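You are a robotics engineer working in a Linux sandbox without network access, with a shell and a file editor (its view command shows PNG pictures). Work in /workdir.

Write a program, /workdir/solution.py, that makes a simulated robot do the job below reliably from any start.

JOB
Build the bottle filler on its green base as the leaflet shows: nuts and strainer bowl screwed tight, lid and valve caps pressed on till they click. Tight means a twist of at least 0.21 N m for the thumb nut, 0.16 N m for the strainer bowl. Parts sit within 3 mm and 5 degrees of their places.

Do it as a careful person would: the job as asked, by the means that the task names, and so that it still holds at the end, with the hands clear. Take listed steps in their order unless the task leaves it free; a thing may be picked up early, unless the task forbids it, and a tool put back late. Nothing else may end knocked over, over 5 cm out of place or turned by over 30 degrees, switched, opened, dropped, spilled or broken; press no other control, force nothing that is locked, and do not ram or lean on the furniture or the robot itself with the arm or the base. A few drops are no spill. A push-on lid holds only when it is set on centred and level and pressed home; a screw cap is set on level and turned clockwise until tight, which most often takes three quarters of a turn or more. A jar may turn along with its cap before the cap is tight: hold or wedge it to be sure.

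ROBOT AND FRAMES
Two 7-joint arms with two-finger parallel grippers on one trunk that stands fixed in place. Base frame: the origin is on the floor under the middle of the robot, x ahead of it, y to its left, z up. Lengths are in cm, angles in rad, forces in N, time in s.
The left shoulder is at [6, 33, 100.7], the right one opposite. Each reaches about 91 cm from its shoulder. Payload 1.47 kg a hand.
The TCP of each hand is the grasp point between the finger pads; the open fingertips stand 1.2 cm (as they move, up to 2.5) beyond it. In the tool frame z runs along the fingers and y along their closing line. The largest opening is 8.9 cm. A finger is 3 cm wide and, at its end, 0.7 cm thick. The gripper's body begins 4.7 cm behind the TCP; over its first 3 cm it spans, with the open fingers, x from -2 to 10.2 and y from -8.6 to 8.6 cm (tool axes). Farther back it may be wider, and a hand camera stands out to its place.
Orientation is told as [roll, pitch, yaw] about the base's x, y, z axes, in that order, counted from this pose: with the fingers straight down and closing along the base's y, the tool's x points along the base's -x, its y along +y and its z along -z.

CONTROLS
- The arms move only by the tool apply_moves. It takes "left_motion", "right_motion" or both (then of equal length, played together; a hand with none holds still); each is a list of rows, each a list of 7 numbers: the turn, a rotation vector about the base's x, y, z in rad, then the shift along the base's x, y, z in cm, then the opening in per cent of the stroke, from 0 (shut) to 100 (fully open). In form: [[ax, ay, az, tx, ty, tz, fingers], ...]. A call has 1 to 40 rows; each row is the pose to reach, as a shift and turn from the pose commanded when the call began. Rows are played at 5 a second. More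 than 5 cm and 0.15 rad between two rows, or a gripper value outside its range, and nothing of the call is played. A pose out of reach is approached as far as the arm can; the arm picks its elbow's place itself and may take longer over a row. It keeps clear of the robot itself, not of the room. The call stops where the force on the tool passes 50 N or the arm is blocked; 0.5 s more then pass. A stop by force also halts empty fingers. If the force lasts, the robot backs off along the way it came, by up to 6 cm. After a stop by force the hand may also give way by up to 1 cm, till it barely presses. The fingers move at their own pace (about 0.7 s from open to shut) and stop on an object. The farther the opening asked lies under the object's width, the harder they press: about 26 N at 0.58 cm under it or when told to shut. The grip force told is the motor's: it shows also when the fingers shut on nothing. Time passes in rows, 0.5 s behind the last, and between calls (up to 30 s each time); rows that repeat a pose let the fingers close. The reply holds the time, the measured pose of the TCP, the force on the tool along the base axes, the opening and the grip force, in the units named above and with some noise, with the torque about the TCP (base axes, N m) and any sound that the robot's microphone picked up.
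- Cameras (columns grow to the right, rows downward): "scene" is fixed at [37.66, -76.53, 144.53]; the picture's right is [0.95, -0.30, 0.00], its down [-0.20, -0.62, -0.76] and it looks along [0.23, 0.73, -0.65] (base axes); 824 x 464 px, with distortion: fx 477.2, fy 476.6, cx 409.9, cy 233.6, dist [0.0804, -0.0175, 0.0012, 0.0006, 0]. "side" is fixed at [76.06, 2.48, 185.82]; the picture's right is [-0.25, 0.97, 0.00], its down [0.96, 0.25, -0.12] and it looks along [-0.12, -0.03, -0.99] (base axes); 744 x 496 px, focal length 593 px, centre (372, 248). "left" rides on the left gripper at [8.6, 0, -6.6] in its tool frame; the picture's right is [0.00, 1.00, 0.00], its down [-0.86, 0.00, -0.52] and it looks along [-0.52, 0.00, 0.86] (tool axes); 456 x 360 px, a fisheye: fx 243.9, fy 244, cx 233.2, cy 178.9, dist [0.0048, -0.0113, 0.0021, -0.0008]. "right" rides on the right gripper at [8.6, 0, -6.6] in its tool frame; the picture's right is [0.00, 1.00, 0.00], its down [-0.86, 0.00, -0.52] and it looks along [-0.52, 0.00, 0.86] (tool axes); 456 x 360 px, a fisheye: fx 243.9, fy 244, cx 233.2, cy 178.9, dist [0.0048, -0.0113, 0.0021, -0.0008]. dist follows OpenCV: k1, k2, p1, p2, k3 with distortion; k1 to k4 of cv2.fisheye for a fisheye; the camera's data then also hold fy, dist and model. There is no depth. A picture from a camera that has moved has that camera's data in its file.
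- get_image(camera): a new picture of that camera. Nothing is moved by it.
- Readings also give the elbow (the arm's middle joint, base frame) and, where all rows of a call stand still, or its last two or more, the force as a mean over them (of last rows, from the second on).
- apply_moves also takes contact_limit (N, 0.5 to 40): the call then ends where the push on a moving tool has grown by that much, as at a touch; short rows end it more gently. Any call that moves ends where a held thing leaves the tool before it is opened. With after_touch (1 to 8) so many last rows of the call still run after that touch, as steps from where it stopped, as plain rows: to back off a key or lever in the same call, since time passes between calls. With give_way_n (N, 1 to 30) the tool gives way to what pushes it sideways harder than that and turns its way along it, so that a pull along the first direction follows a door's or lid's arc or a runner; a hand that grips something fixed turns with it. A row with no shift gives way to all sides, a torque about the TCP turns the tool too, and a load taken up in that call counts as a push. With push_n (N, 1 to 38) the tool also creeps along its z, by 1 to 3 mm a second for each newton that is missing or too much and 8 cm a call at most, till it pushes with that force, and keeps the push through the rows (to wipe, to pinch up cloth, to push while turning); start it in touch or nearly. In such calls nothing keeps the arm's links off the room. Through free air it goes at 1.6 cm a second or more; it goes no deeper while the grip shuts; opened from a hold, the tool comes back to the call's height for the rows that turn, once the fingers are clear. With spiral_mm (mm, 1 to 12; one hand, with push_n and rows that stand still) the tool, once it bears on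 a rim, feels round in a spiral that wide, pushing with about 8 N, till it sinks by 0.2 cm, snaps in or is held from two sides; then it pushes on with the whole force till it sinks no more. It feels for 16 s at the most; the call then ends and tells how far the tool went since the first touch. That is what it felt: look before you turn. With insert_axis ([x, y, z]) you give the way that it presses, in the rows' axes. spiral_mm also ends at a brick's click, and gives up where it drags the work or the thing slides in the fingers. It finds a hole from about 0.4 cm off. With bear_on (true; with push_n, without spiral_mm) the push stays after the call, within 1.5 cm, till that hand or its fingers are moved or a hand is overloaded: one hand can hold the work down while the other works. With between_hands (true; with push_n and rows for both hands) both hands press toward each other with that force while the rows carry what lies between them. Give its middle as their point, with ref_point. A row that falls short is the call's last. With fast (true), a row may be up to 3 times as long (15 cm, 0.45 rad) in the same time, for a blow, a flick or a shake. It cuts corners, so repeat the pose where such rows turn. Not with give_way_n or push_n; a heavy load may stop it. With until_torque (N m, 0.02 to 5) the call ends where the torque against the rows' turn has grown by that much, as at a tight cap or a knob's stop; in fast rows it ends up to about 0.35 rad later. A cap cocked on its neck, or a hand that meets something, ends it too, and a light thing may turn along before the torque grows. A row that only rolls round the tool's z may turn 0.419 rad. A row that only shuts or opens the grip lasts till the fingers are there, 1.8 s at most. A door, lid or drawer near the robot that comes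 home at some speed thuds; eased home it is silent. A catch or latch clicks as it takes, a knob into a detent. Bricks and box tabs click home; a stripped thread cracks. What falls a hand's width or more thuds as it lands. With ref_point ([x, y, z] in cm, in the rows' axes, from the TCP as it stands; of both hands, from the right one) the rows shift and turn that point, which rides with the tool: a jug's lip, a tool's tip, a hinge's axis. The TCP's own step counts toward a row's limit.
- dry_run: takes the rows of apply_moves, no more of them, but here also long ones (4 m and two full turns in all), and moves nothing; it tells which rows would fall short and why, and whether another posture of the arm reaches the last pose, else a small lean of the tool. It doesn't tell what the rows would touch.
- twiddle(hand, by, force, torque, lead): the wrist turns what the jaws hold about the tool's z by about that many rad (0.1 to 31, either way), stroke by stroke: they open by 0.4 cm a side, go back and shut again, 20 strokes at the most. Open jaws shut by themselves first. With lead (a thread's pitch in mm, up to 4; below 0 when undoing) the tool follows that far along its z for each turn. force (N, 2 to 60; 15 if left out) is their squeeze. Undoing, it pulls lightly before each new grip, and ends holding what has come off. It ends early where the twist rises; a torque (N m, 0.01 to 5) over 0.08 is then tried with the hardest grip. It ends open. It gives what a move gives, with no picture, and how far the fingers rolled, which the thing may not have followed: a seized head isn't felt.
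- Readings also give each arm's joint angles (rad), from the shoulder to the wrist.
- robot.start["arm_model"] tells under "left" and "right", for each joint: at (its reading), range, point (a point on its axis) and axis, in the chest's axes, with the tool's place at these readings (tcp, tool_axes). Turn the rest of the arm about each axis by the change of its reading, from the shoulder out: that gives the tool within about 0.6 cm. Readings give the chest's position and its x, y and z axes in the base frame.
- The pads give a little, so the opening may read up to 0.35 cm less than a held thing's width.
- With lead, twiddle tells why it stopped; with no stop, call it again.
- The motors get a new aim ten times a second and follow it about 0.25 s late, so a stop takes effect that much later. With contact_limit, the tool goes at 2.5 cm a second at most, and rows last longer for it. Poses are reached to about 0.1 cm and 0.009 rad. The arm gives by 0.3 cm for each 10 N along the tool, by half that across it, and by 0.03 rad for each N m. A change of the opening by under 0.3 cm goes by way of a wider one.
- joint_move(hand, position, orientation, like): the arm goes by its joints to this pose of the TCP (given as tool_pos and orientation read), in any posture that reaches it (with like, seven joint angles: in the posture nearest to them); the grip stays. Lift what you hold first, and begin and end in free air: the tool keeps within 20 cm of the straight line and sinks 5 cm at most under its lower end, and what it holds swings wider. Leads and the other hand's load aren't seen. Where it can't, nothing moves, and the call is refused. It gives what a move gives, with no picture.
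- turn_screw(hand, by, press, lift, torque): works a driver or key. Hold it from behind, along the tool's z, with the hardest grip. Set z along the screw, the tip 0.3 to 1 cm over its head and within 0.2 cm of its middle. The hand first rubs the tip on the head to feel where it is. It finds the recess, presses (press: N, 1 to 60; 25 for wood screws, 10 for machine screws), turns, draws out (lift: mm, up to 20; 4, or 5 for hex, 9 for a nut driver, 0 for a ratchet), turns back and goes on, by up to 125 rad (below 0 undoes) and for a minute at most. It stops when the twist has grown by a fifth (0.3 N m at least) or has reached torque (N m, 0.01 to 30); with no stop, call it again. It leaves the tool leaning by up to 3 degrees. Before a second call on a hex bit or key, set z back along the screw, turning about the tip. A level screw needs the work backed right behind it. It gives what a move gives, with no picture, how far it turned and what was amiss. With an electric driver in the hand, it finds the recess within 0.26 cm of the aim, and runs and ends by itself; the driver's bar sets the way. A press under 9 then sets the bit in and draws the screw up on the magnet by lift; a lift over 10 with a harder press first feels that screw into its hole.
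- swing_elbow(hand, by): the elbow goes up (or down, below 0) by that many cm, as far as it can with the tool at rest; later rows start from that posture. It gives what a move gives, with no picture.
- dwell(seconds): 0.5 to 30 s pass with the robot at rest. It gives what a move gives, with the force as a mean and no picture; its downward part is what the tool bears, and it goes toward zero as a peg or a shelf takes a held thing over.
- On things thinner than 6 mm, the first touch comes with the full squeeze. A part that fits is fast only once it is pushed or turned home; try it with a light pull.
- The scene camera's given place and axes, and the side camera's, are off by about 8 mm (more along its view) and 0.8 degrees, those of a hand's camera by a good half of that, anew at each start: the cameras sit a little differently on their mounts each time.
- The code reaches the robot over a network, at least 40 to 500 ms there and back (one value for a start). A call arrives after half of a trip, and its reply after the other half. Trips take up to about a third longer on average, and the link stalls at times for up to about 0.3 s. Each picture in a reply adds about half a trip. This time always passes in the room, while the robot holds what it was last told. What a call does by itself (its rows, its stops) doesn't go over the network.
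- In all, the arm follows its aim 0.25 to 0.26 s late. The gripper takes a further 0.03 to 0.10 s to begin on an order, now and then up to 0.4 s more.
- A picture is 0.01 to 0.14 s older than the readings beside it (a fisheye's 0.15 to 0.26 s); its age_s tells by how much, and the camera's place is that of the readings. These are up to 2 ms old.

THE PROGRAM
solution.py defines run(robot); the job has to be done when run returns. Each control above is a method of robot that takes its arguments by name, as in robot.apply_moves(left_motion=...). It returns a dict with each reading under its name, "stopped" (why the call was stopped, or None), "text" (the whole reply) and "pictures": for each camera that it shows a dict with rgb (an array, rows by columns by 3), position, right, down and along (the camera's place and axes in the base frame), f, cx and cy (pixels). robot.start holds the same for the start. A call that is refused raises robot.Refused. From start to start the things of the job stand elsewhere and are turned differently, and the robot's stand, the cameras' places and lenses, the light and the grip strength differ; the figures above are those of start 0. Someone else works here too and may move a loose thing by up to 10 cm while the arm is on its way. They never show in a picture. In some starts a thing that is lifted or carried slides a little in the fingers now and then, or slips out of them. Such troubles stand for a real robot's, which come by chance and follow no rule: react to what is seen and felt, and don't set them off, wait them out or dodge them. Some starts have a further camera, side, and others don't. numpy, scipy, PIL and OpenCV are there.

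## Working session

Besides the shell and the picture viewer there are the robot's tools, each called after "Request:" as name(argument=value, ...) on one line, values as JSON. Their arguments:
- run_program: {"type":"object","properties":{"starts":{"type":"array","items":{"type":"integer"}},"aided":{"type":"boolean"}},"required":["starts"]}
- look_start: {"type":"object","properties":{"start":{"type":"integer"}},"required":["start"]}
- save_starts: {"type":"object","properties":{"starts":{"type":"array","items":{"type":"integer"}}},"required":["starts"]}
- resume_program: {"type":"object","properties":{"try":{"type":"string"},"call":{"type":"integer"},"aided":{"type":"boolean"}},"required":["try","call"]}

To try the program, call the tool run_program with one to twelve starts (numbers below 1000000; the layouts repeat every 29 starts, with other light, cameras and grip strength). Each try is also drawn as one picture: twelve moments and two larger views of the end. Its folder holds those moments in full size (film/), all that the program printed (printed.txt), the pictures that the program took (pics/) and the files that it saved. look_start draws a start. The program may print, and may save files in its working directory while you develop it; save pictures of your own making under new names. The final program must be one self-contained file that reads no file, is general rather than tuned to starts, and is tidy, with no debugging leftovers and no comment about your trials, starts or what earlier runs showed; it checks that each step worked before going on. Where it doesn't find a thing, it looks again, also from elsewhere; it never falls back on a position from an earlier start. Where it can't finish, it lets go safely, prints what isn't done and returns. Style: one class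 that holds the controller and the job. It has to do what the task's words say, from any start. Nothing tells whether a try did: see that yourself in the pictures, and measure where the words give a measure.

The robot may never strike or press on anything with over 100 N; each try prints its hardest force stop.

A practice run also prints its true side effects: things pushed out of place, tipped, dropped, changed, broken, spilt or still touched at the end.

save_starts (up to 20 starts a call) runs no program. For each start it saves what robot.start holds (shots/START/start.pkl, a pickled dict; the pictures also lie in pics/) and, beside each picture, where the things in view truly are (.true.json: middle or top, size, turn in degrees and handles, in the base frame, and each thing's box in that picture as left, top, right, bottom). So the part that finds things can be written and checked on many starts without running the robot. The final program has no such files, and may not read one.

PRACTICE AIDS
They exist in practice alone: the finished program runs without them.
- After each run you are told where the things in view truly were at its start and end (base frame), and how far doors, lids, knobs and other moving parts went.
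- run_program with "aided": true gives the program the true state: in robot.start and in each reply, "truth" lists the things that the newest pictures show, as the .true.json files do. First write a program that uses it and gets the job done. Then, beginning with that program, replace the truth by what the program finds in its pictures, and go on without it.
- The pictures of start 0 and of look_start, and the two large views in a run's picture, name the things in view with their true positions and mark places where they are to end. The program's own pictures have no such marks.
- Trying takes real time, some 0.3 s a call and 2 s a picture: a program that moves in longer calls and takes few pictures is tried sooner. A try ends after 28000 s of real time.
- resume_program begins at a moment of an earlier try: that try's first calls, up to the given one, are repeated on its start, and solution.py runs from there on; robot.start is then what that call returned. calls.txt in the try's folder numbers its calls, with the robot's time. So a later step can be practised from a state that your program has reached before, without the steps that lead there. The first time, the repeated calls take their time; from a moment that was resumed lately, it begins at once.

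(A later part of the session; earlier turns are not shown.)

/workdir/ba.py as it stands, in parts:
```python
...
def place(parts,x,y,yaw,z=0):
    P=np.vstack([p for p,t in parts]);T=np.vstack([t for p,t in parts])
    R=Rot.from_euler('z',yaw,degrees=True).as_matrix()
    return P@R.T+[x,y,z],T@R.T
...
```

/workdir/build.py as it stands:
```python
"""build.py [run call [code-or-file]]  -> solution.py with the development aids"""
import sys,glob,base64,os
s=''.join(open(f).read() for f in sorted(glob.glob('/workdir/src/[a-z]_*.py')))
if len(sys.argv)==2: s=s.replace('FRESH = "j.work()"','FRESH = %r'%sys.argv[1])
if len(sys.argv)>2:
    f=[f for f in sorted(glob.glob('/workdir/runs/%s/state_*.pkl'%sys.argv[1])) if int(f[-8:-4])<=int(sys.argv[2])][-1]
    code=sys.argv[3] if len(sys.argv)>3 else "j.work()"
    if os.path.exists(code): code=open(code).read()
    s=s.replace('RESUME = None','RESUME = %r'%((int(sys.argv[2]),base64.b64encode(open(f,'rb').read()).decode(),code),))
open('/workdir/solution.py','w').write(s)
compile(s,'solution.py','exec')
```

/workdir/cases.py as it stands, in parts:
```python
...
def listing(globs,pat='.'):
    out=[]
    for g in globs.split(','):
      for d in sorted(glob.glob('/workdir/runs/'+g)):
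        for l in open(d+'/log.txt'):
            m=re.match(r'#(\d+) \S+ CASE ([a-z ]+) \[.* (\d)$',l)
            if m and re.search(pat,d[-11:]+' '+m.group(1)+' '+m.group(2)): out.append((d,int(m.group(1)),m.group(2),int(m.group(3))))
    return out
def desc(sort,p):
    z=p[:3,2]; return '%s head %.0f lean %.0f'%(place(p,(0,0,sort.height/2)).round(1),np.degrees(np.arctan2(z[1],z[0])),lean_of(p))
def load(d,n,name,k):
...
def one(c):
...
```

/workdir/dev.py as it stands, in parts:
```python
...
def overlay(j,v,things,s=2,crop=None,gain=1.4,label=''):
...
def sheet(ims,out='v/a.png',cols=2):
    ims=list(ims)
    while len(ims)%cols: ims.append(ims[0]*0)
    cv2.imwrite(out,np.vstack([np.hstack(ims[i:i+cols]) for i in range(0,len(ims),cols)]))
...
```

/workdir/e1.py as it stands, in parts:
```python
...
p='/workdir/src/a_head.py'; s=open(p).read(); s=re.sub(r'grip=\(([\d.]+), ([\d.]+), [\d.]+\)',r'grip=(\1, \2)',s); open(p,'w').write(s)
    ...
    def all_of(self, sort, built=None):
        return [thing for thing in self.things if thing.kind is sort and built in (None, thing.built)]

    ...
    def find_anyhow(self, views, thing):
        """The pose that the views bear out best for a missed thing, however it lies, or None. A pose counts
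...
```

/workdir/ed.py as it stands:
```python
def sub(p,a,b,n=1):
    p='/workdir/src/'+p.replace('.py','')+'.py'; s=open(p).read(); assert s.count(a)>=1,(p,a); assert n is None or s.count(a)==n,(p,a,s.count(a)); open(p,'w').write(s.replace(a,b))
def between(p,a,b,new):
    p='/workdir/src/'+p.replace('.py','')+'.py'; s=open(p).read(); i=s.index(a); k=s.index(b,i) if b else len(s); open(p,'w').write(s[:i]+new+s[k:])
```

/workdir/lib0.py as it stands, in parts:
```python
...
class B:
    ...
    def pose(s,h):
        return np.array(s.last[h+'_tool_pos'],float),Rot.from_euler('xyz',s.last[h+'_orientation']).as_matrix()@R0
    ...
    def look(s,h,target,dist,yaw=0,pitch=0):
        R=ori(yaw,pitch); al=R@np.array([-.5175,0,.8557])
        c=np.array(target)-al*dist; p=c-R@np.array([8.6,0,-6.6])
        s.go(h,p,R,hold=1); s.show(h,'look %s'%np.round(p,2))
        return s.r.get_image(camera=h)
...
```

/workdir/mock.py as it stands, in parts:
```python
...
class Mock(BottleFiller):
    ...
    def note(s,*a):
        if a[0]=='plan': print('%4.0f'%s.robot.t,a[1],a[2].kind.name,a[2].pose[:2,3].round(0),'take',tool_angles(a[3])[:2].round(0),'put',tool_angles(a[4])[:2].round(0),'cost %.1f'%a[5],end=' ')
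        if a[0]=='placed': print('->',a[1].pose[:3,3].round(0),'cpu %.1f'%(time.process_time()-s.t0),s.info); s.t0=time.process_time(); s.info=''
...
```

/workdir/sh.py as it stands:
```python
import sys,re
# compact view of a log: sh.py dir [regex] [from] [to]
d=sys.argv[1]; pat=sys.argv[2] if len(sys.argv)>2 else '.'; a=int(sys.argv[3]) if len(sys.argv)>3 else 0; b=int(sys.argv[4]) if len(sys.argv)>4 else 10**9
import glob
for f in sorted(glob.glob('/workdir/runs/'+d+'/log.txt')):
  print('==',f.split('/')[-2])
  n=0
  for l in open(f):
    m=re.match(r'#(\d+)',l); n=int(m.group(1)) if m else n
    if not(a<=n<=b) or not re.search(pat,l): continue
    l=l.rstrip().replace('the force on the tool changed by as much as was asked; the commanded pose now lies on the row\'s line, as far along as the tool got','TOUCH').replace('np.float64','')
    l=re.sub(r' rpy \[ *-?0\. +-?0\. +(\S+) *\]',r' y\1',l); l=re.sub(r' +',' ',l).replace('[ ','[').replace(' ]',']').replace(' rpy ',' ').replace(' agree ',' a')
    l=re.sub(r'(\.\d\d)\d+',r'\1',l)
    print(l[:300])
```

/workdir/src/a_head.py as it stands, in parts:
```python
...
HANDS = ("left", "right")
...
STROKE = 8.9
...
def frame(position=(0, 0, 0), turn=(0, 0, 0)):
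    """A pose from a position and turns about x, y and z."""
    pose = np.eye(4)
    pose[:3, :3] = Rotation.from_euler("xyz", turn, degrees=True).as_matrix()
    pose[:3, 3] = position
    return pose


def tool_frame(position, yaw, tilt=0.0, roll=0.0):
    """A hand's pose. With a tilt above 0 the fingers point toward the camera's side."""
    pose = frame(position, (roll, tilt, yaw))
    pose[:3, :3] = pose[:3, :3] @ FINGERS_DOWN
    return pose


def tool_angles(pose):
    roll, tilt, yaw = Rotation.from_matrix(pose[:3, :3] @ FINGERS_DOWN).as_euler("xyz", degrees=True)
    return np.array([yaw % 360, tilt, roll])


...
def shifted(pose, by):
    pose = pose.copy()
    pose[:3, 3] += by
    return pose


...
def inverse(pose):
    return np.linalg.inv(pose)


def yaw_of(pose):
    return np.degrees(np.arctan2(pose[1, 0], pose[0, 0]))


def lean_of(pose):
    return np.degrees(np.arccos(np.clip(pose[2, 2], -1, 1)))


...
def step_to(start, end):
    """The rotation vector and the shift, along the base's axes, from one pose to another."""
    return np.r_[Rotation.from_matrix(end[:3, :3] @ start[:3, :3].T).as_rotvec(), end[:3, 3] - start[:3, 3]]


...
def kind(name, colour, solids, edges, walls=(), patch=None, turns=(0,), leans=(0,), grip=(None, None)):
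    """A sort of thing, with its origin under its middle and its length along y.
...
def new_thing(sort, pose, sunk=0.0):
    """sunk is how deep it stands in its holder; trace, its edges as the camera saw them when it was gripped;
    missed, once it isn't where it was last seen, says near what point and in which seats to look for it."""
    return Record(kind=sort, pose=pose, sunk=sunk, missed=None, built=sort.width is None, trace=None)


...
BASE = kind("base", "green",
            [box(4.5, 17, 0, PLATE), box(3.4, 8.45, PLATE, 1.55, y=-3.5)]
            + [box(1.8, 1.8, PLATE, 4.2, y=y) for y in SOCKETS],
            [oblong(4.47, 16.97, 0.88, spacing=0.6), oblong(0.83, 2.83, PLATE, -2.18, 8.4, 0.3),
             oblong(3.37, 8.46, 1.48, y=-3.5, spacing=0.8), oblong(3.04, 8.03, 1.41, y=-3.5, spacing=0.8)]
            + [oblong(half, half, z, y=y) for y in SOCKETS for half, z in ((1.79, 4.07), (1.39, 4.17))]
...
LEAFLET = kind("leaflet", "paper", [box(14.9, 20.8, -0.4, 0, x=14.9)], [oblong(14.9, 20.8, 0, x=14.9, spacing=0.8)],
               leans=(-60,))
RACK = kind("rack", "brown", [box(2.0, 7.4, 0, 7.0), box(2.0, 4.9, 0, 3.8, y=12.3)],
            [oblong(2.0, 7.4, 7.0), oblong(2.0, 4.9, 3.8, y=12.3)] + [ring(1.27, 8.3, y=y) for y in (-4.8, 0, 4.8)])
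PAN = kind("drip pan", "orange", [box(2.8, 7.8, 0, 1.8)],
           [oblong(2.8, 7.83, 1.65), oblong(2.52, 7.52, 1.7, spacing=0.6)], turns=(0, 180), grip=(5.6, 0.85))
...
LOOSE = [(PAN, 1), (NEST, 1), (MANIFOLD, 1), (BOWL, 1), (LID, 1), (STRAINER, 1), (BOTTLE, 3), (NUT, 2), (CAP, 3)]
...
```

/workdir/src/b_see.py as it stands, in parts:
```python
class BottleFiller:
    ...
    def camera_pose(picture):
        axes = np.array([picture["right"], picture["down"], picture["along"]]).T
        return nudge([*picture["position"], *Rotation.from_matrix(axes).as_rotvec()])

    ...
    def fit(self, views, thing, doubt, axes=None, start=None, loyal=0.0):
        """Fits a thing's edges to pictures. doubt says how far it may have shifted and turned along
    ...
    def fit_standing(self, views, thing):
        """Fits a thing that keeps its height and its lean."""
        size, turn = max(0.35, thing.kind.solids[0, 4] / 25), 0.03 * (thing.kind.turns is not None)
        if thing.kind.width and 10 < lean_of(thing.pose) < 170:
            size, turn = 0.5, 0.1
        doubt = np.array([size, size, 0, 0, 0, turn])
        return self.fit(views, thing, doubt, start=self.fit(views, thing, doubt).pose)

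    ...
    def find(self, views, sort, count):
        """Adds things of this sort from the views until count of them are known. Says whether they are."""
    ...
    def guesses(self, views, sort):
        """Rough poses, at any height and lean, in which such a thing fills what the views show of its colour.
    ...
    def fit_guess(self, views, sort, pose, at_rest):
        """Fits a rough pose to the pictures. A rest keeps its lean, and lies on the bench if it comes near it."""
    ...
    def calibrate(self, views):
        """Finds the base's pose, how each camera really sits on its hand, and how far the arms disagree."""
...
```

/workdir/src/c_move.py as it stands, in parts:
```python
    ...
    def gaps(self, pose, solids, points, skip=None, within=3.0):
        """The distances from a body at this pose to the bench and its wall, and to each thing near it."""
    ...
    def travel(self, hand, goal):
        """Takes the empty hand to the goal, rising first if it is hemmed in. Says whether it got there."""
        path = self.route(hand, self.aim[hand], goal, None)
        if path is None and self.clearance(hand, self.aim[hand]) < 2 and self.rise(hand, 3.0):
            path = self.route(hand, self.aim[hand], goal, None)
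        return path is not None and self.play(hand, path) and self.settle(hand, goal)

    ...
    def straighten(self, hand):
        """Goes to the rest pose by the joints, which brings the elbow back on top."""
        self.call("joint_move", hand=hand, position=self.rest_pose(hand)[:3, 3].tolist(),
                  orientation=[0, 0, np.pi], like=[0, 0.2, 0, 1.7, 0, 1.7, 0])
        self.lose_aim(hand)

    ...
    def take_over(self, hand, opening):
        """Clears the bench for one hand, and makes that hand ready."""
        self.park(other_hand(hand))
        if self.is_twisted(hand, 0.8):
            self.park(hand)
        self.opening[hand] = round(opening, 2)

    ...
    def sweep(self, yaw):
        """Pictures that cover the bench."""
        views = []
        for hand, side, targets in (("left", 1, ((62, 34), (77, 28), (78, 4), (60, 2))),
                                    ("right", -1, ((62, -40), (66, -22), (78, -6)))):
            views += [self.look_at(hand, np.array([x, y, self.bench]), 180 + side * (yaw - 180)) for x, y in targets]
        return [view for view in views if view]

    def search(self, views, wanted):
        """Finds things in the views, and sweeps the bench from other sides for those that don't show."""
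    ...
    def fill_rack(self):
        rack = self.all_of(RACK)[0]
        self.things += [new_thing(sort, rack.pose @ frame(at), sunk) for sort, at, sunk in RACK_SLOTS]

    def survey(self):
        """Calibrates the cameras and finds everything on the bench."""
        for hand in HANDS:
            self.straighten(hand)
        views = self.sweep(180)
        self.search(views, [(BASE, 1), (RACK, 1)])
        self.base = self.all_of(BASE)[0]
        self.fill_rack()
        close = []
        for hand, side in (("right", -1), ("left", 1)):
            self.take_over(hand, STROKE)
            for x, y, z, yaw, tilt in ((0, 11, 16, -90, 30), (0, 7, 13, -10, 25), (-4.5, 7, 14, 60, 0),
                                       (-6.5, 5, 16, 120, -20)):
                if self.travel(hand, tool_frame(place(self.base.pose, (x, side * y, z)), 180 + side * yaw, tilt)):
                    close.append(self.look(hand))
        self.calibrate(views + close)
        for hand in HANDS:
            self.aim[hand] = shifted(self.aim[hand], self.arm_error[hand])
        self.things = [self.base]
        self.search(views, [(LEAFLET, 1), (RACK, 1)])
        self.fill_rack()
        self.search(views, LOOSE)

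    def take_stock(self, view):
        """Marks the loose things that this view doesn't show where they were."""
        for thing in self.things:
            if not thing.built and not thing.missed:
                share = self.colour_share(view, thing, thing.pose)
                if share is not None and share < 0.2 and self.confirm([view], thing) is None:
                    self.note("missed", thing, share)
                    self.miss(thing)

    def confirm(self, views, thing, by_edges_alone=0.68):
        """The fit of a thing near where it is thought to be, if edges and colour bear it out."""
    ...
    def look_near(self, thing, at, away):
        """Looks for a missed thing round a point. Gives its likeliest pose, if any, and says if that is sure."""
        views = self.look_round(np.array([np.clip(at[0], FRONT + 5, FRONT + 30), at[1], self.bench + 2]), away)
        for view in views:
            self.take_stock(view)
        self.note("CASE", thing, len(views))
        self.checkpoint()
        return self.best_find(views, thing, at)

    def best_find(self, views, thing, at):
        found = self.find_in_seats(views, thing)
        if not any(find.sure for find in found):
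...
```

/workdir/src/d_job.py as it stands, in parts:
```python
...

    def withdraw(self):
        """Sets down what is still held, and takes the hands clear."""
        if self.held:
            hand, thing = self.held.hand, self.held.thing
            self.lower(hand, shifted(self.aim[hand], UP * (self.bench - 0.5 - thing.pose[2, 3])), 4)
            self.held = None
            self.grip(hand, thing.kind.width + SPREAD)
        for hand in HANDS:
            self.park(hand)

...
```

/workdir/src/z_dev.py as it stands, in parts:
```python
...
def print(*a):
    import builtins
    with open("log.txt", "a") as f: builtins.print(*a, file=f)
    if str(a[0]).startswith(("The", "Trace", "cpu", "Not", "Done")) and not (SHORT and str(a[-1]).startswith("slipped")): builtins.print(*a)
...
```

```bash
cd /workdir; ls; ls runs | tail -12; ls runs/031_start57 | head -20; ls runs/031_start57/pics 2>/dev/null | wc -l; ls /tmp/src_v* 2>/dev/null | head -3; nproc; df -h . | tail -1
```

```text
agree.py
arms.py
b1.py
b2.py
b3.py
b4.py
b5.py
b6.py
ba.py
build.py
c1.py
cases.py
dev.py
e1.py
ed.py
ev.py
f1.py
final.py
geo.py
k1.py
lib0.py
mc.py
mock.py
mont.py
pics
prof.py
pv.py
q.py
runs
rz.py
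sc.sh
scatter.py
sh.py
shots
sl.py
solution.py
src
start0
t1.py
t10.py
t2.py
t3.py
t4.py
t5.py
t6.py
t7.py
t8.py
t9.py
tn.py
u1.py
u2.py
v
w1.py
w2.py
w3.py
w4.py
w5.py
w6.py
w7.py
w8.py
x1.py
028_start50
028_start51
028_start52
029_start47
030_start53
030_start54
031_start55
031_start56
031_start57
031_start58
031_start59
031_start60
arms.pkl
calls.txt
film.png
log.txt
printed.txt
solution.py
state_0052.pkl
state_0074.pkl
state_0078.pkl
state_0098.pkl
state_0102.pkl
state_0123.pkl
state_0127.pkl
state_0147.pkl
state_0151.pkl
state_0171.pkl
state_0175.pkl
state_0194.pkl
state_0218.pkl
state_0222.pkl
0
/tmp/src_v3:
a_head.py
b_see.py
2
/dev/vda        252G  1.9G   80G   3% /
```

```bash
cd /workdir; cp -r src /tmp/src_v10; python3 sh.py '031_start*' 'slipped |found|anyhow|missed|Trace|fingertips|heard: .*thud' | cut -c1-230
```

```text
== 031_start55
#197 330s missed thumb nut [84.74 -2.7 74.02] y0. {T[-5.04 6.3 -0.07] y4 t0} 0.00
#212 351s anyhow thumb nut 20 [[79.78 3.61 74.02] y0. a0.89 n 345]
#212 351s found thumb nut [79.78 3.61 74.02] y0. {T[-0.08 -0.01 -0.07] y4 t0}
== 031_start56
#326 > heard: thud | stopped in row 12 (left hand): the held thing left the tool; the commanded pose is now the measured one
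The thumb nut slipped out of the fingers.
#326 614s slipped thumb nut [69.3 19.68 93.5] [0.1 0.1 0.]
#348 651s anyhow thumb nut 17 [[70.65 28.65 75.52] [-32.7 90. 0.] a0.76 n 442]
#366 696s anyhow thumb nut 10 [[70.67 28.66 75.52] [-33.6 90. 0.] a0.73 n 509]
#366 696s found thumb nut [70.67 28.66 75.52] [-33.6 90. 0.] {T[0.02 -0.03 0.08] y34 t90}
#703 > heard: thud | stopped in row 14 (right hand): the held thing left the tool; the commanded pose is now the measured one
The valve cap slipped out of the fingers.
#703 1768s slipped valve cap [68.48 -14.8 94.98] [-0.1 -0.2 41.9]
#720 1797s anyhow valve cap 19 [[60.5 -17.84 76.] ytr [53.2 0. 0.] a0.91 n 471]
#720 1797s found valve cap [60.5 -17.84 76.] ytr [53.2 0. 0.] {T[-0. 0.04 -0.] y61 t180}
== 031_start57
The thumb nut slipped out of the fingers.
#351 867s slipped thumb nut [60.9 2.03 79.18] [-0.3 0.2 -0.3]
#366 893s anyhow thumb nut 19 [[60.59 14.85 74.04] y0. a0.93 n 360]
#391 964s anyhow thumb nut 21 [[60.58 14.86 74.04] y0. a0.90 n 362]
#391 964s found thumb nut [60.58 14.86 74.04] y0. {T[0.02 0.04 -0.09] y15 t0}
#663 > heard: thud | stopped in row 15 (right hand): the held thing left the tool; the commanded pose is now the measured one
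The valve cap slipped out of the fingers.
#663 1803s slipped valve cap [59.47 -7.93 96.1] [0.3 -0.5 -19.8]
#678 1832s anyhow valve cap 21 [[62.31 -17.18 76.04] ytr [185. -0. 0.] a0.88 n 460]
#694 1899s anyhow valve cap 24 [[62.29 -17.19 76.04] ytr [226.3 -0. 0.] a0.83 n 476]
#694 1899s found valve cap [62.29 -17.19 76.04] ytr [226.3 -0. 0.] {T[0.01 -0.01 -0.04] y203 t180}
== 031_start58
The column slipped out of the fingers.
#249 422s slipped column [69.52 14.62 77.44] [0.1 0.2 -89.9] {T[-0. -0.19 1.46] y-89 t1}
#277 472s found column [69.5 14.51 75.04] y0. {T[-0. -0.01 -0.04] y-90 t0}
#613 > heard: thud
The valve cap slipped out of the fingers.
#613 1432s slipped valve cap [66.54 1.64 96.13] [0.1 -0.2 0.1]
#637 1466s anyhow valve cap 21 [[53.34 13.79 74.04] y0. a0.93 n 244]
#657 1528s anyhow valve cap 21 [[53.33 13.84 74.04] y0. a0.91 n 321]
#657 1528s found valve cap [53.33 13.84 74.04] y0. {T[-0.03 0.06 -0.04] y-41 t0}
== 031_start59
#95 185s anyhow bottle nest 7 [[69.33 35.51 73.98] y178.8 a0.89 n 877]
#95 185s found bottle nest [69.33 35.51 73.98] y178.8 {T[-0.03 -0.01 0.02] y-1 t0}
== 031_start60
```

View /workdir/runs/031_start57/film.png

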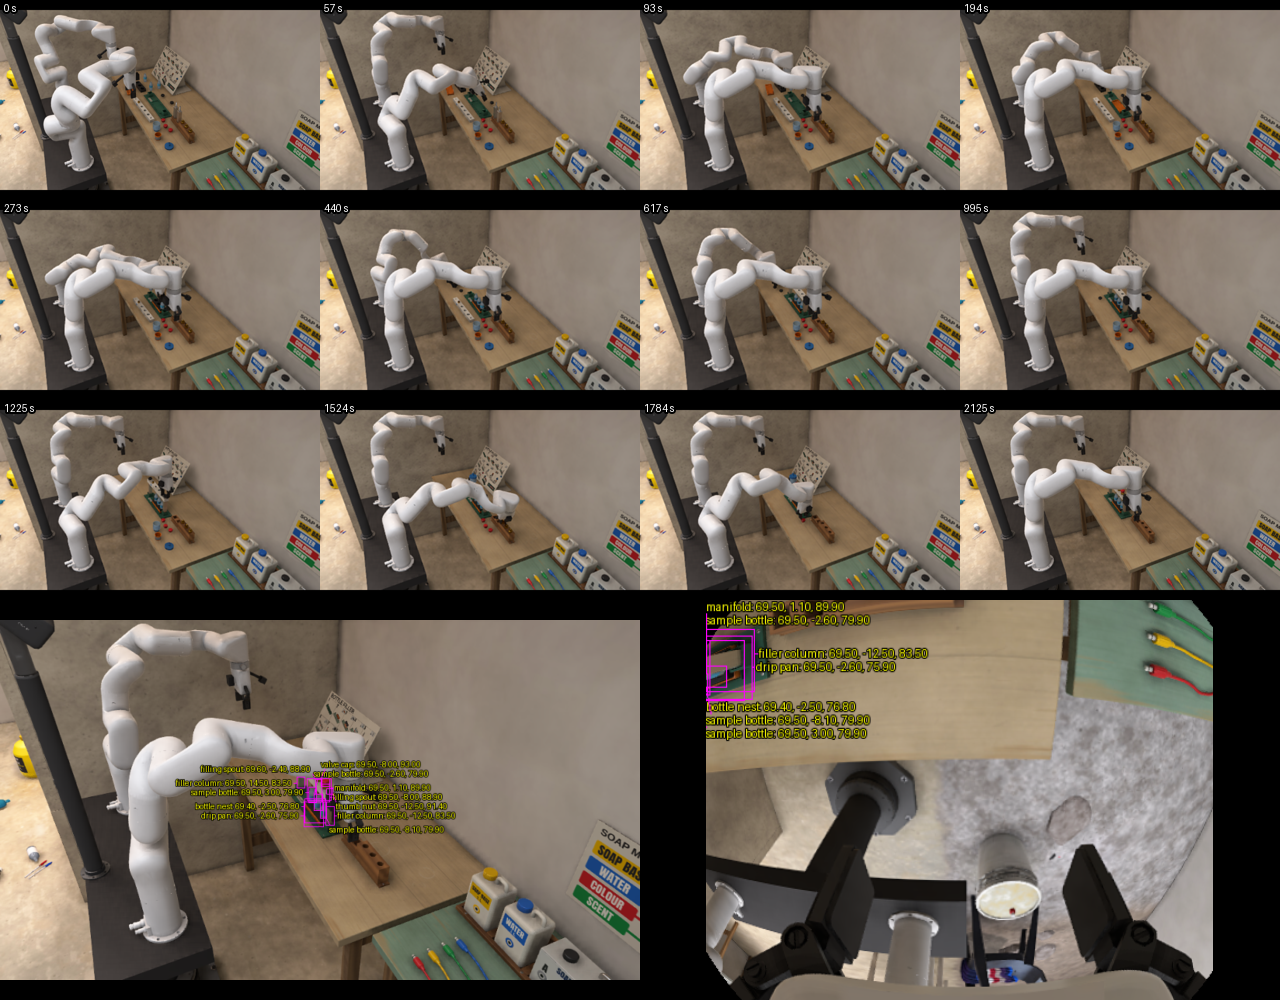

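```bash
cd /workdir; cat > /tmp/e4.py <<'EOF'
import sys; sys.path.insert(0,'/workdir')
from ed import *
between('c_move','''    def survey(self):''','''    def take_stock(''','''    def close_views(self, higher):
        """Pictures of the base from near by, with both hands and from all sides."""
        views = []
        for hand, side in (("right", -1), ("left", 1)):
            self.take_over(hand, STROKE)
            for x, y, z, yaw, tilt in ((0, 11, 16, -90, 30), (0, 7, 13, -10, 25), (-4.5, 7, 14, 60, 0),
                                       (-6.5, 5, 16, 120, -20)):
                at = place(self.base.pose, (x - higher, side * y, z + higher))
                if self.travel(hand, tool_frame(at, 180 + side * yaw, tilt)):
                    views.append(self.look(hand))
        return views

    def survey(self):
        """Calibrates the cameras and finds everything on the bench."""
        for hand in HANDS:
            self.straighten(hand)
        views, close = self.sweep(180), []
        self.search(views, [(BASE, 1), (RACK, 1)])
        self.base = self.all_of(BASE)[0]
        self.fill_rack()
        for higher in (0, 2, 4):
            close += self.close_views(higher)
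            before, calibrated = self.arm_error, self.calibrate(views + close)
            for hand in HANDS:
                self.aim[hand] = shifted(self.aim[hand], self.arm_error[hand] - before[hand])
            if calibrated:
                break
        else:
            raise RuntimeError("can't calibrate the cameras")
        self.things = [self.base]
        self.search(views, [(LEAFLET, 1), (RACK, 1)])
        self.fill_rack()
        self.search(views, LOOSE)

''')
sub('c_move','''        return self.best_find(views, thing, at)

    def best_find(self, views, thing, at):
''','''        return self.best_find(views, thing, at) if views else None

    def best_find(self, views, thing, at):
''')
between('d_job','''        for thing in self.things:
            if thing.kind.width:
                result = self.fit(views''','''    def withdraw''','''        for thing in self.things:
            if thing.kind.width:
                result = self.fit(views, thing, np.array([0.1, 0.1, 0.1, 0, 0, 0]))
                self.note("inspected", thing, result)
                if result.count > 40 and result.agree < 0.4:
                    raise RuntimeError(f"the {thing.kind.name} doesn't show in its place")

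''')
EOF
python3 /tmp/e4.py; python3 sh.py '031_start*' 'inspected' | grep -o 'inspected [a-z ]*\|a0\.[0-9]* n [0-9]*' | paste - - | sort -t$'\t' -k2 | head -12; python3 sh.py '031_start5[56]' 'calibration|twiddle|snap|click|pressed' | cut -c1-220 | head -60; python3 sh.py '0[23]*_start*' 'crack' | grep -v '^==' | head
```

```text
inspected strainer 	a0.00 n 0
inspected strainer 	a0.00 n 0
inspected strainer 	a0.00 n 0
inspected strainer 	a0.00 n 0
inspected strainer 	a0.00 n 0
inspected strainer 	a0.00 n 0
inspected bottle nest 	a0.53 n 198
inspected bottle nest 	a0.56 n 200
inspected bottle nest 	a0.61 n 199
inspected bottle 	a0.66 n 148
inspected drip pan 	a0.66 n 163
inspected bottle nest 	a0.69 n 204
== 031_start55
#52 80s calibration [69.49 1.04 74.02 -0.02 0.34 -0.01 -0.47 -0.01 -0. 0. -0.29 -0.3 0.23 -0. -0.01 -0.01 0.02 0. -0.05] 0.29
#350 640s twiddle [69.51 14.53 93.84] ytr [97.6 -0.8 -0.3] 4.55
#352 694s twiddle [69.55 14.55 93.47] ytr [14.9 0. 0.1] 4.64
#354 751s twiddle [69.55 14.57 93.44] ytr [201.7 -0.2 0.5] 4.59
#356 764s twiddle [69.49 14.55 93.32] ytr [198. -0.2 -0.] 4.45
#393 869s twiddle [69.43 -12.51 93.89] ytr [97.9 -0.5 -1.1] 4.57
#395 929s twiddle [69.51 -12.44 93.61] ytr [195.8 -0.6 0.9] 4.55
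#397 978s twiddle [69.46 -12.44 93.37] ytr [203.3 0. 0.2] 4.59
#399 991s twiddle [69.47 -12.48 93.27] ytr [202.4 0. 0.1] 4.48
#437 1097s twiddle [69.63 8.8 95.5] ytr [98. -0.5 0.6] 6.41
#439 1123s twiddle [69.65 8.83 95.26] ytr [62.4 0.5 0.1] 6.41
#441 1136s twiddle [69.68 8.88 95.17] ytr [59.9 -0.2 0.1] 6.47
#493 1221s pressed lid [69.71 8.84 95.74] [0.7 -0.3 -20.] [-0.4, 0.4, 6.5] 25.50
#494 > heard: snap
#494 1223s pressed lid [69.75 8.88 95.63] [1.1 -0.7 -20.] [-1.0, -0.3, 11.1] 25.40
#592 > heard: snap | stopped in row 12 (right hand): TOUCH
#616 > heard: snap | stopped in row 13 (right hand): TOUCH
#640 > heard: snap | stopped in row 13 (right hand): TOUCH
== 031_start56
#52 93s calibration [69.49 1.03 74. 0.04 0.39 -0.4 0.7 0. -0.01 -0. -0.44 0.12 0.27 -0.01 0. 0. -0. 0.01 -0.04] 0.33
#421 855s twiddle [69.45 14.5 93.95] ytr [97.7 0.3 0.4] 4.54
#423 909s twiddle [69.53 14.62 93.48] ytr [15.7 -0.2 -0.2] 4.48
#425 966s twiddle [69.54 14.51 93.42] ytr [148.9 -0.4 0.] 4.52
#427 980s twiddle [69.5 14.54 93.31] ytr [144.8 -0.1 0.] 4.50
#464 1098s twiddle [69.56 -12.52 93.84] ytr [97.6 0.2 -0.5] 4.58
#466 1160s twiddle [69.58 -12.5 93.44] ytr [196. 0.1 -0.8] 4.52
#468 1209s twiddle [69.51 -12.5 93.53] ytr [205.6 -1.3 0.] 4.50
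#470 1221s twiddle [69.53 -12.48 93.32] ytr [204.3 -0.2 0.] 4.51
#507 1336s twiddle [69.41 8.88 95.52] ytr [97.9 -0.2 0.4] 6.45
#509 1364s twiddle [69.53 8.83 95.27] ytr [62.2 0.3 0.4] 6.50
#511 1376s twiddle [69.44 8.84 95.22] ytr [59.4 0. 0.] 6.50
#563 1477s pressed lid [69.48 8.79 95.73] [0.4 -0.5 -0.2] [0.1, 0.4, 6.1] 24.20
#564 > heard: snap
#564 1480s pressed lid [69.64 8.83 95.64] [0.7 -0.9 -0.2] [-2.6, -1.7, 12.3] 25.00
#662 > heard: snap | stopped in row 11 (right hand): TOUCH
#686 > heard: snap | stopped in row 12 (right hand): TOUCH
#791 > heard: snap | stopped in row 12 (right hand): TOUCH
```

```bash
cd /workdir; for d in runs/031_*; do echo $d $(stat -c %y $d/state_0052.pkl $d/log.txt $d/film.png | cut -c12-19); done; python3 build.py "j.havoc(0.6)"
```

```text
runs/031_start55 08:29:14 09:02:45 00:00:00
runs/031_start56 08:29:10 09:12:28 00:00:00
runs/031_start57 08:29:09 09:14:52 00:00:00
runs/031_start58 08:28:33 09:07:06 00:00:00
runs/031_start59 08:29:16 09:04:32 00:00:00
runs/031_start60 09:03:18 00:00:00
stat: cannot statx 'runs/031_start60/state_0052.pkl': No such file or directory
```

Request:
run_program(starts=[61,62], aided=true)

```text
start 61: the program ran to its end; ended at 261 s after 165 calls; force stops 0; side effects: none; picture: runs/032_start61/film.png
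truly, at the start (base frame, cm): drip pan middle [56.6, 33.3, 74.9], turned -90.0 degrees; bottle nest middle [66.1, 31.0, 75.4], turned -88.0 degrees; sample bottle middle [71.2, 42.9, 78.1], turned -98.0 degrees; sample bottle middle [76.7, 31.8, 78.1], turned -59.0 degrees; sample bottle middle [73.3, 21.6, 78.1], turned -77.0 degrees; filler column middle [73.0, -22.5, 83.1], turned -90.0 degrees; filler column middle [73.0, -27.7, 83.1], turned -90.0 degrees; manifold middle [56.0, -1.2, 75.9], turned -85.0 degrees; filling spout middle [73.0, -32.7, 79.3], turned -90.0 degrees; filling spout middle [73.0, -37.5, 79.3], turned -90.0 degrees; filling spout middle [73.0, -42.3, 79.3], turned -90.0 degrees; strainer middle [59.4, -31.7, 75.9], turned -78.0 degrees; thumb nut middle [78.5, 13.5, 74.8], turned -107.0 degrees; thumb nut middle [85.0, 1.0, 74.8], turned -61.0 degrees; valve cap middle [66.1, -23.1, 75.0], turned -70.0 degrees; valve cap middle [78.7, -17.6, 75.0], turned -129.0 degrees
truly, at the end (base frame, cm): drip pan middle [69.5, -2.5, 75.9], turned -90.0 degrees; bottle nest middle [66.3, 30.8, 75.4], turned -88.0 degrees; sample bottle middle [56.1, 43.1, 78.1], turned -101.0 degrees; sample bottle middle [76.7, 31.8, 78.1], turned -59.0 degrees; sample bottle middle [56.6, 22.5, 78.1], turned -87.0 degrees; filler column middle [73.0, -22.5, 83.1], turned -90.0 degrees; filler column middle [73.0, -27.7, 83.1], turned -90.0 degrees; manifold middle [56.0, -1.2, 75.9], turned -85.0 degrees; filling spout middle [73.0, -32.7, 79.3], turned -90.0 degrees; filling spout middle [73.0, -37.5, 79.3], turned -90.0 degrees; filling spout middle [73.0, -42.3, 79.3], turned -90.0 degrees; strainer middle [59.4, -31.7, 75.9], turned -78.0 degrees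; thumb nut middle [78.5, 13.5, 74.8], turned -107.0 degrees; thumb nut middle [85.0, 1.0, 74.8], turned -61.0 degrees; valve cap middle [66.1, -23.1, 75.0], turned -70.0 degrees; valve cap middle [78.7, -17.6, 75.0], turned -129.0 degrees
The fall 110 bottle nest [62. 31. 80.] [66. 31. 75.] lean 178
The fall 165 bottle [56. 43. 79.] [56. 43. 78.] lean 0
Trace 165 bottle nest RuntimeError("can't get hold of the bottle nest")
Trace 165 bottle , line 1695, in add
    self.install(sort, new_seat(self.toward_plan(self.built_at(holder, y).pose @ frame((0, offset, z)), y),
                                                 ~~~~~~~~~~~~~^^^^^^^^^^^
  File "solution.py", line 1687, in built_at
    return min(self.all_of(sort, built=True), key=lambda thing: np.linalg.norm(thing.pose[:2, 3] - at[:2]))
ValueError: min() iterable argument is empty

cpu 23.923865568 sim 261.0 calls 165

start 62: the program ran to its end; ended at 150 s after 86 calls; force stops 0; side effects: none; picture: runs/032_start62/film.png
truly, at the start (base frame, cm): drip pan middle [56.6, 33.3, 74.9], turned -95.0 degrees; bottle nest middle [65.6, 33.0, 75.4], turned -85.0 degrees; sample bottle middle [73.4, 37.7, 78.1], turned -123.0 degrees; sample bottle middle [78.8, 23.7, 78.1], turned -103.0 degrees; sample bottle middle [73.6, 22.9, 78.1], turned -96.0 degrees; filler column middle [73.0, -22.5, 83.1], turned -90.0 degrees; filler column middle [73.0, -27.7, 83.1], turned -90.0 degrees; manifold middle [57.7, -2.7, 75.9], turned -85.0 degrees; filling spout middle [73.0, -32.7, 79.3], turned -90.0 degrees; filling spout middle [73.0, -37.5, 79.3], turned -90.0 degrees; filling spout middle [73.0, -42.3, 79.3], turned -90.0 degrees; strainer middle [55.8, -33.0, 75.9], turned -91.0 degrees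; thumb nut middle [79.7, 15.0, 74.8], turned -89.0 degrees; thumb nut middle [79.1, -9.7, 74.8], turned -122.0 degrees; valve cap middle [65.4, -25.2, 75.0], turned -100.0 degrees; valve cap middle [65.8, -32.1, 75.0], turned -73.0 degrees
truly, at the end (base frame, cm): drip pan middle [57.9, 36.4, 74.9], turned -95.0 degrees; bottle nest middle [65.6, 33.0, 75.4], turned -85.0 degrees; sample bottle middle [73.4, 37.7, 78.1], turned -123.0 degrees; sample bottle middle [78.8, 23.7, 78.1], turned -103.0 degrees; sample bottle middle [73.6, 22.9, 78.1], turned -96.0 degrees; filler column middle [73.0, -22.5, 83.1], turned -90.0 degrees; filler column middle [73.0, -27.7, 83.1], turned -90.0 degrees; manifold middle [57.7, -2.7, 75.9], turned -85.0 degrees; filling spout middle [73.0, -32.7, 79.3], turned -90.0 degrees; filling spout middle [73.0, -37.5, 79.3], turned -90.0 degrees; filling spout middle [73.0, -42.3, 79.3], turned -90.0 degrees; strainer middle [55.8, -33.0, 75.9], turned -91.0 degrees; thumb nut middle [79.7, 15.0, 74.8], turned -89.0 degrees; thumb nut middle [79.1, -9.7, 74.8], turned -122.0 degrees; valve cap middle [65.4, -25.2, 75.0], turned -100.0 degrees; valve cap middle [65.8, -32.1, 75.0], turned -73.0 degrees
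The fall 86 drip pan [61. 29. 82.] [58. 37. 76.] lean 173
Trace 86 drip pan RuntimeError("can't get hold of the drip pan")
Trace 86 bottle nest , line 1695, in add
    self.install(sort, new_seat(self.toward_plan(self.built_at(holder, y).pose @ frame((0, offset, z)), y),
                                                 ~~~~~~~~~~~~~^^^^^^^^^^^
  File "solution.py", line 1687, in built_at
    return min(self.all_of(sort, built=True), key=lambda thing: np.linalg.norm(thing.pose[:2, 3] - at[:2]))
ValueError: min() iterable argument is empty

cpu 15.81180366 sim 149.3 calls 86
```

```bash
cd /workdir; export OMP_NUM_THREADS=1 OPENBLAS_NUM_THREADS=1; python3 sh.py '032_start*' 'DROPPED|found|anyhow|missed|confirm' | cut -c1-200; cat > k2.py <<'EOF'
from cases import *
def two(c):
    j,thing,views,tr=load(*c); j.note=lambda *a:None
    j.find_anyhow(views,thing)
    return '\n'.join([str((c[0][-11:],c[1:],tr))]+['  W%.1f w%.2f a%.2f n%d s%.2f '%(r.weight,r.worth,r.agree,r.count,r.score)+desc(thing.kind,r.pose) for r in j.results[:8]])
if __name__=='__main__':
    with Pool(2) as p:
        for l in p.imap(two,listing(*sys.argv[1:])): print(l,flush=True)
EOF
python3 k2.py '032_*'
```

```text
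== 032_start61
#57 96s confirm drip pan [56.79 33.2 74.02] y-0.5 {T[-0.19 0.1 -0.02] y0 t0} [[56.61 33.29 74.02] y-0.5 a0.83 n 170] 1.00
#81 128s confirm bottle nest [66.16 30.98 74.02] y2. {T[-0.06 0.02 -0.02] y2 t0} [[66.09 30.94 74.02] y1.9 a0.86 n 184] 1.00
#88 138s DROPPED bottle nest [61.97 30.88 79.08] [0.1 -0.2 2.1] {T[4.14 0.02 -5.08] y2 t0} 0.08 [64.06 30.98 79.02] [0.2 0.1 1.9]
#110 173s confirm bottle nest [69.46 -2.47 75.42] y-0.1 [[68.53 -0.6 75.42] y0.5 a0.55 n 209] 0.04
#110 173s anyhow bottle nest 7 [[66.22 30.87 76.74] ytr [182.2 1.4 0.8] a0.95 n 544]
#110 173s found bottle nest [66.22 30.87 76.74] ytr [182.2 1.4 0.8] {T[0.04 -0.05 0.06] y2 t0}
#113 185s confirm bottle [73.31 21.61 74.02] y0. {T[-0.01 -0.01 -0.02] y13 t0} [[73.27 21.6 74.02] y0. a0.75 n 150] 0.78
#137 216s confirm bottle [71.27 42.97 74.02] y0. {T[-0.07 -0.07 -0.02] y-8 t0} [[71.23 42.9 74.02] y0. a0.80 n 151] 0.88
#145 228s DROPPED bottle [56.45 42.53 74.83] [0.1 0. -0.] 0.70 [56.5 42.5 76.32] y0.
#165 261s anyhow bottle 6 [[56.17 43.24 74.02] y0. a0.74 n 560]
#165 261s found bottle [56.17 43.24 74.02] y0. {T[-0.07 -0.14 -0.02] y-11 t0}
== 032_start62
#56 100s confirm drip pan [56.78 33.34 74.04] y-4.6 {T[-0.18 -0.04 -0.04] y-5 t0} [[56.56 33.33 74.04] y-5. a0.86 n 170] 0.98
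#64 113s DROPPED drip pan [60.69 29.23 81.55] [-0.1 0.2 -3.8] {T[-4.09 4.07 -7.55] y-5 t0} 0.27 [59.53 32.05 81.48] [-0.1 0. -3.9]
#86 149s confirm drip pan [69.47 -2.47 75.04] y0. [[69.15 -0.75 75.04] y-1.8 a0.60 n 214] 0.00
#86 149s anyhow drip pan 7 [[57.68 36.75 76.43] ytr [354.8 -6.5 -1.9] a0.94 n 209]
#86 149s found drip pan [57.68 36.75 76.43] ytr [354.8 -6.5 -1.9] {T[0.12 -0.31 -0.64] y-5 t0}
('032_start61', (110, 'bottle nest', 4), {(66.3, 30.8, 75.4): 0})
  W10.6 w0.95 a0.95 n544 s1.07 [66.3 30.8 75.3] head -26 lean 178
  W10.6 w0.95 a0.95 n536 s1.07 [66.3 30.9 75.3] head -25 lean 178
  W9.2 w0.81 a0.76 n894 s1.01 [66.2 30.9 75.4] head 0 lean 0
  W9.1 w0.80 a0.75 n894 s1.01 [66.2 30.9 75.4] head 0 lean 0
  W8.5 w0.78 a0.78 n902 s1.07 [66.2 30.9 75.4] head 146 lean 2
  W8.5 w0.78 a0.78 n902 s1.07 [66.2 30.9 75.5] head 146 lean 2
('032_start61', (165, 'bottle', 4), {(56.6, 22.5, 78.1): 0})
  W7.4 w0.85 a0.85 n471 s0.94 [56.6 22.5 78.2] head 79 lean 1
  W7.2 w0.87 a0.82 n462 s0.65 [56.6 22.5 78.1] head 0 lean 0
  W3.0 w0.65 a0.65 n402 s0.94 [56.6 22.5 78.2] head -48 lean 171
  W0.8 w0.58 a0.59 n482 s0.57 [56.5 23.1 78.5] head 91 lean 34
  W-3.0 w0.40 a0.54 n426 s0.57 [56.5 23.2 78.8] head -83 lean 153
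  W-3.6 w0.36 a0.47 n428 s0.64 [56.7 19.6 75.4] head -87 lean 106
  W-9.8 w0.06 a0.45 n413 s0.64 [56.8 19.8 75.6] head 90 lean 64
('032_start62', (86, 'drip pan', 4), {(57.9, 36.4, 74.9): 0})
  W5.3 w0.89 a0.92 n196 s0.94 [57.8 36.5 75.3] head 61 lean 175
  W5.3 w0.88 a0.92 n196 s0.94 [57.8 36.5 75.3] head 61 lean 175
  W4.0 w0.67 a0.62 n680 s0.82 [57.9 36.4 74.9] head 0 lean 0
  W3.9 w0.66 a0.61 n680 s0.86 [57.9 36.4 74.9] head 0 lean 0
  W3.3 w0.67 a0.62 n680 s0.57 [57.9 36.4 74.9] head 0 lean 0
  W3.3 w0.63 a0.69 n680 s0.94 [57.9 36.4 74.7] head 159 lean 3
  W0.8 w0.54 a0.70 n680 s0.94 [58.  36.7 74.5] head 172 lean 6
```

```bash
cd /workdir; export OMP_NUM_THREADS=1 OPENBLAS_NUM_THREADS=1; cat > k3.py <<'EOF'
from cases import *
c=listing('032_start62')[0]
j,thing,views,tr=load(*c); j.note=lambda *a:None
t=new_thing(PAN,frame((57.9,36.4,74.02),(0,0,-5)))
ims=[]
for v in views:
    r=j.fit_standing([v],t); print(tool_angles(v.told),v.told[:3,3],r.pose[:3,3],yaw_of(r.pose),r.agree,r.count, v.lens.get('age_s'), (inverse(v.told)@j.camera_pose(v.lens))[:3,3])
    ims.append(overlay(j,v,[t],s=1.4))
sheet(ims)
EOF
python3 k3.py; python3 sh.py '032_start62' '.' 50 90 | cut -c1-200
```

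```text
[180.32  25.1   -0.23] [56.56 29.46 94.19] [57.86 36.44 74.02] -5.265068238356643 0.6647058823529411 170 0.183 [ 8.68  0.05 -6.51]
[90.18 25.27  0.  ] [60.82 37.87 94.88] [58.25 36.39 74.02] -4.878499475527014 0.711764705882353 170 0.172 [ 8.68 -0.05 -6.52]
[209.89  44.81  -0.34] [47.92 22.19 90.56] [57.76 36.14 74.02] -4.6301469744969035 0.7647058823529411 170 0.168 [ 8.63  0.08 -6.57]
[270.1   54.89  -0.  ] [60.41 12.55 88.17] [57.85 36.37 74.02] -5.576785080058602 0.6235294117647059 170 0.151 [ 8.53  0.06 -6.62]
== 032_start62
#52 84s calibration [69.47 1.03 74.04 0. 0.2 -0.06 0.78 -0.01 0. 0. 0.25 -0.34 0.95 -0.01 0. -0.01 0. -0.01 -0.03] 0.34
#52 84s plan left drip pan [56.78 33.34 74.04] y-4.6 {T[-0.18 -0.04 -0.04] y-5 t0} [56.8 33.52 77.37] ytr [85.4 15. -0.] [69.47 -2.3 78.37] ytr [90. 15. -0.] 10.18
#56 100s confirm drip pan [56.78 33.34 74.04] y-4.6 {T[-0.18 -0.04 -0.04] y-5 t0} [[56.56 33.33 74.04] y-5. a0.86 n 170] 0.98
#56 100s pick left drip pan [56.56 33.33 74.04] y-5. {T[0.04 -0.03 -0.04] y-5 t0}
#61 107s gripped 5.58 22.70 drip pan [56.56 33.33 74.04] y-5. {T[0.04 -0.03 -0.04] y-5 t0} [[56.53 33.35 74.07] [-0.4 0.1 -5.1] a0.77 n 149]
#64 113s DROPPED drip pan [60.69 29.23 81.55] [-0.1 0.2 -3.8] {T[-4.09 4.07 -7.55] y-5 t0} 0.27 [59.53 32.05 81.48] [-0.1 0. -3.9]
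The drip pan slipped out of the fingers.
#64 113s slipped drip pan [60.69 29.23 81.55] [-0.1 0.2 -3.8] {T[-4.09 4.07 -7.55] y-5 t0}
#86 149s CASE drip pan [56.56 33.33 74.04] y-5. {T[1.34 3.07 -0.04] y-5 t0} 4
#86 149s confirm drip pan [69.47 -2.47 75.04] y0. [[69.15 -0.75 75.04] y-1.8 a0.60 n 214] 0.00
#86 149s anyhow drip pan 7 [[57.68 36.75 76.43] ytr [354.8 -6.5 -1.9] a0.94 n 209]
The fall 86 drip pan [61. 29. 82.] [58. 37. 76.] lean 173
#86 149s found drip pan [57.68 36.75 76.43] ytr [354.8 -6.5 -1.9] {T[0.12 -0.31 -0.64] y-5 t0}
Trace 86 drip pan RuntimeError("can't get hold of the drip pan")
Trace 86 bottle nest , line 1695, in add
 self.install(sort, new_seat(self.toward_plan(self.built_at(holder, y).pose @ frame((0, offset, z)), y),
 ~~~~~~~~~~~~~^^^^^^^^^^^
 File "solution.py", line 1687, in built_at
 return min(self.all_of(sort, built=True), key=lambda thing: np.linalg.norm(thing.pose[:2, 3] - at[:2]))
ValueError: min() iterable argument is empty
cpu 15.81 sim 149.3 calls 86
```

View /workdir/v/a.png

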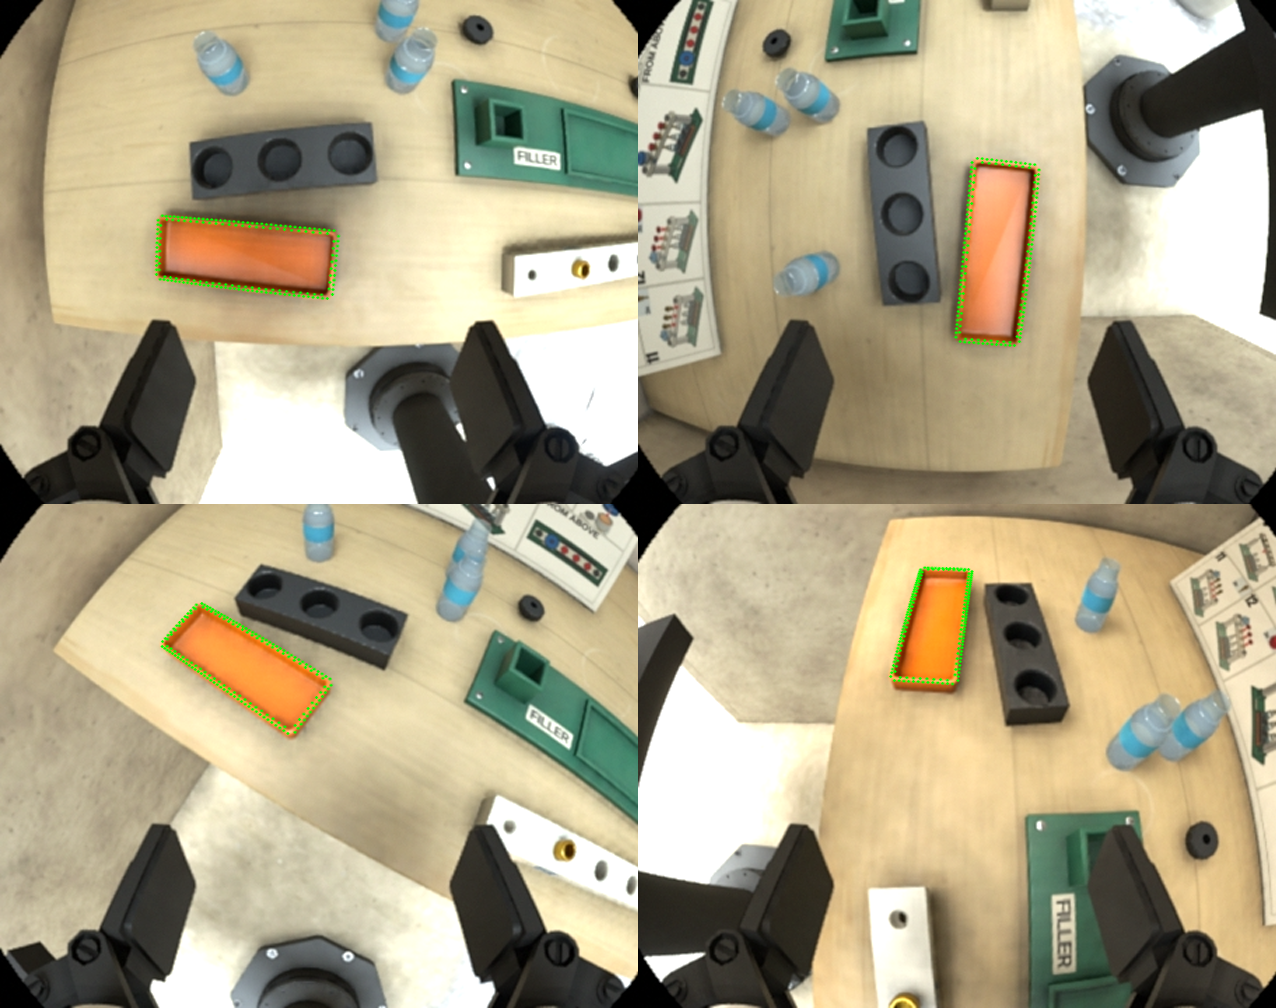

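```bash
cd /workdir; cat > /tmp/e5.py <<'EOF'
import sys; sys.path.insert(0,'/workdir')
from ed import *
between('b_see','''    def find_anyhow(''','''    # ---------------------------------------------------------------- calibration''','''    def oddness(self, thing, pose):
        """How much it speaks against a pose that the thing would float, sink into something or topple there."""
        gap = self.gaps(pose, thing.kind.solids, thing.kind.skin, thing).min()
        topple = min(abs(lean_of(pose) - lean) for lean in thing.kind.leans)
        return 0.3 * max(0.0, abs(gap) - 0.25) + 0.004 * max(0.0, topple - 45)

    def find_anyhow(self, views, thing):
        """The fit that the views bear out best for a missed thing, however it lies, if there is one."""
        sort, tried, found = thing.kind, {False: [], True: []}, []
        for score, pose, at_rest in self.guesses(views, sort):
            alike = (np.abs(step_to(pose, other) * (2, 2, 2, 1, 1, 1)).max() < 0.5 for other in tried[at_rest])
            if len(found) < 40 and not any(alike):
                tried[at_rest].append(pose)
                result = self.fit_guess(views, sort, pose, at_rest)
                worth = result.agree + 0.07 * at_rest - self.oddness(thing, result.pose)
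                weight = (worth + 0.2 * score - 0.67) * np.sqrt(result.count)
                found.append(Record(pose=result.pose, sunk=0.0, worth=worth, weight=weight, sure=weight > 6))
                self.note("candidate", found[-1].__dict__.update(agree=result.agree, count=result.count, score=score))
        found.sort(key=lambda find: -find.weight)
        self.results = found
        self.note("anyhow", thing.kind.name, len(found), *found[:1], *[find.weight for find in found[:1]])
        return [find for find in found[:1] if find.weight > 1]

''')
EOF
python3 /tmp/e5.py; export OMP_NUM_THREADS=1 OPENBLAS_NUM_THREADS=1; python3 cases.py '032_*'; python3 build.py "j.havoc(0.5)"
```

```text
ok!   032_start61 110 bottle nest W10.6 w0.82 a0.75 n894 s1.01 [66.2 30.9 75.4] head 0 lean 0 |  7s
ok    032_start61 165 bottle W8.0 w0.85 a0.85 n471 s0.94 [56.6 22.5 78.2] head 79 lean 1 |  5s
ok    032_start62 86 drip pan W4.9 w0.68 a0.61 n680 s0.86 [57.9 36.4 74.9] head 0 lean 0 |  4s
```

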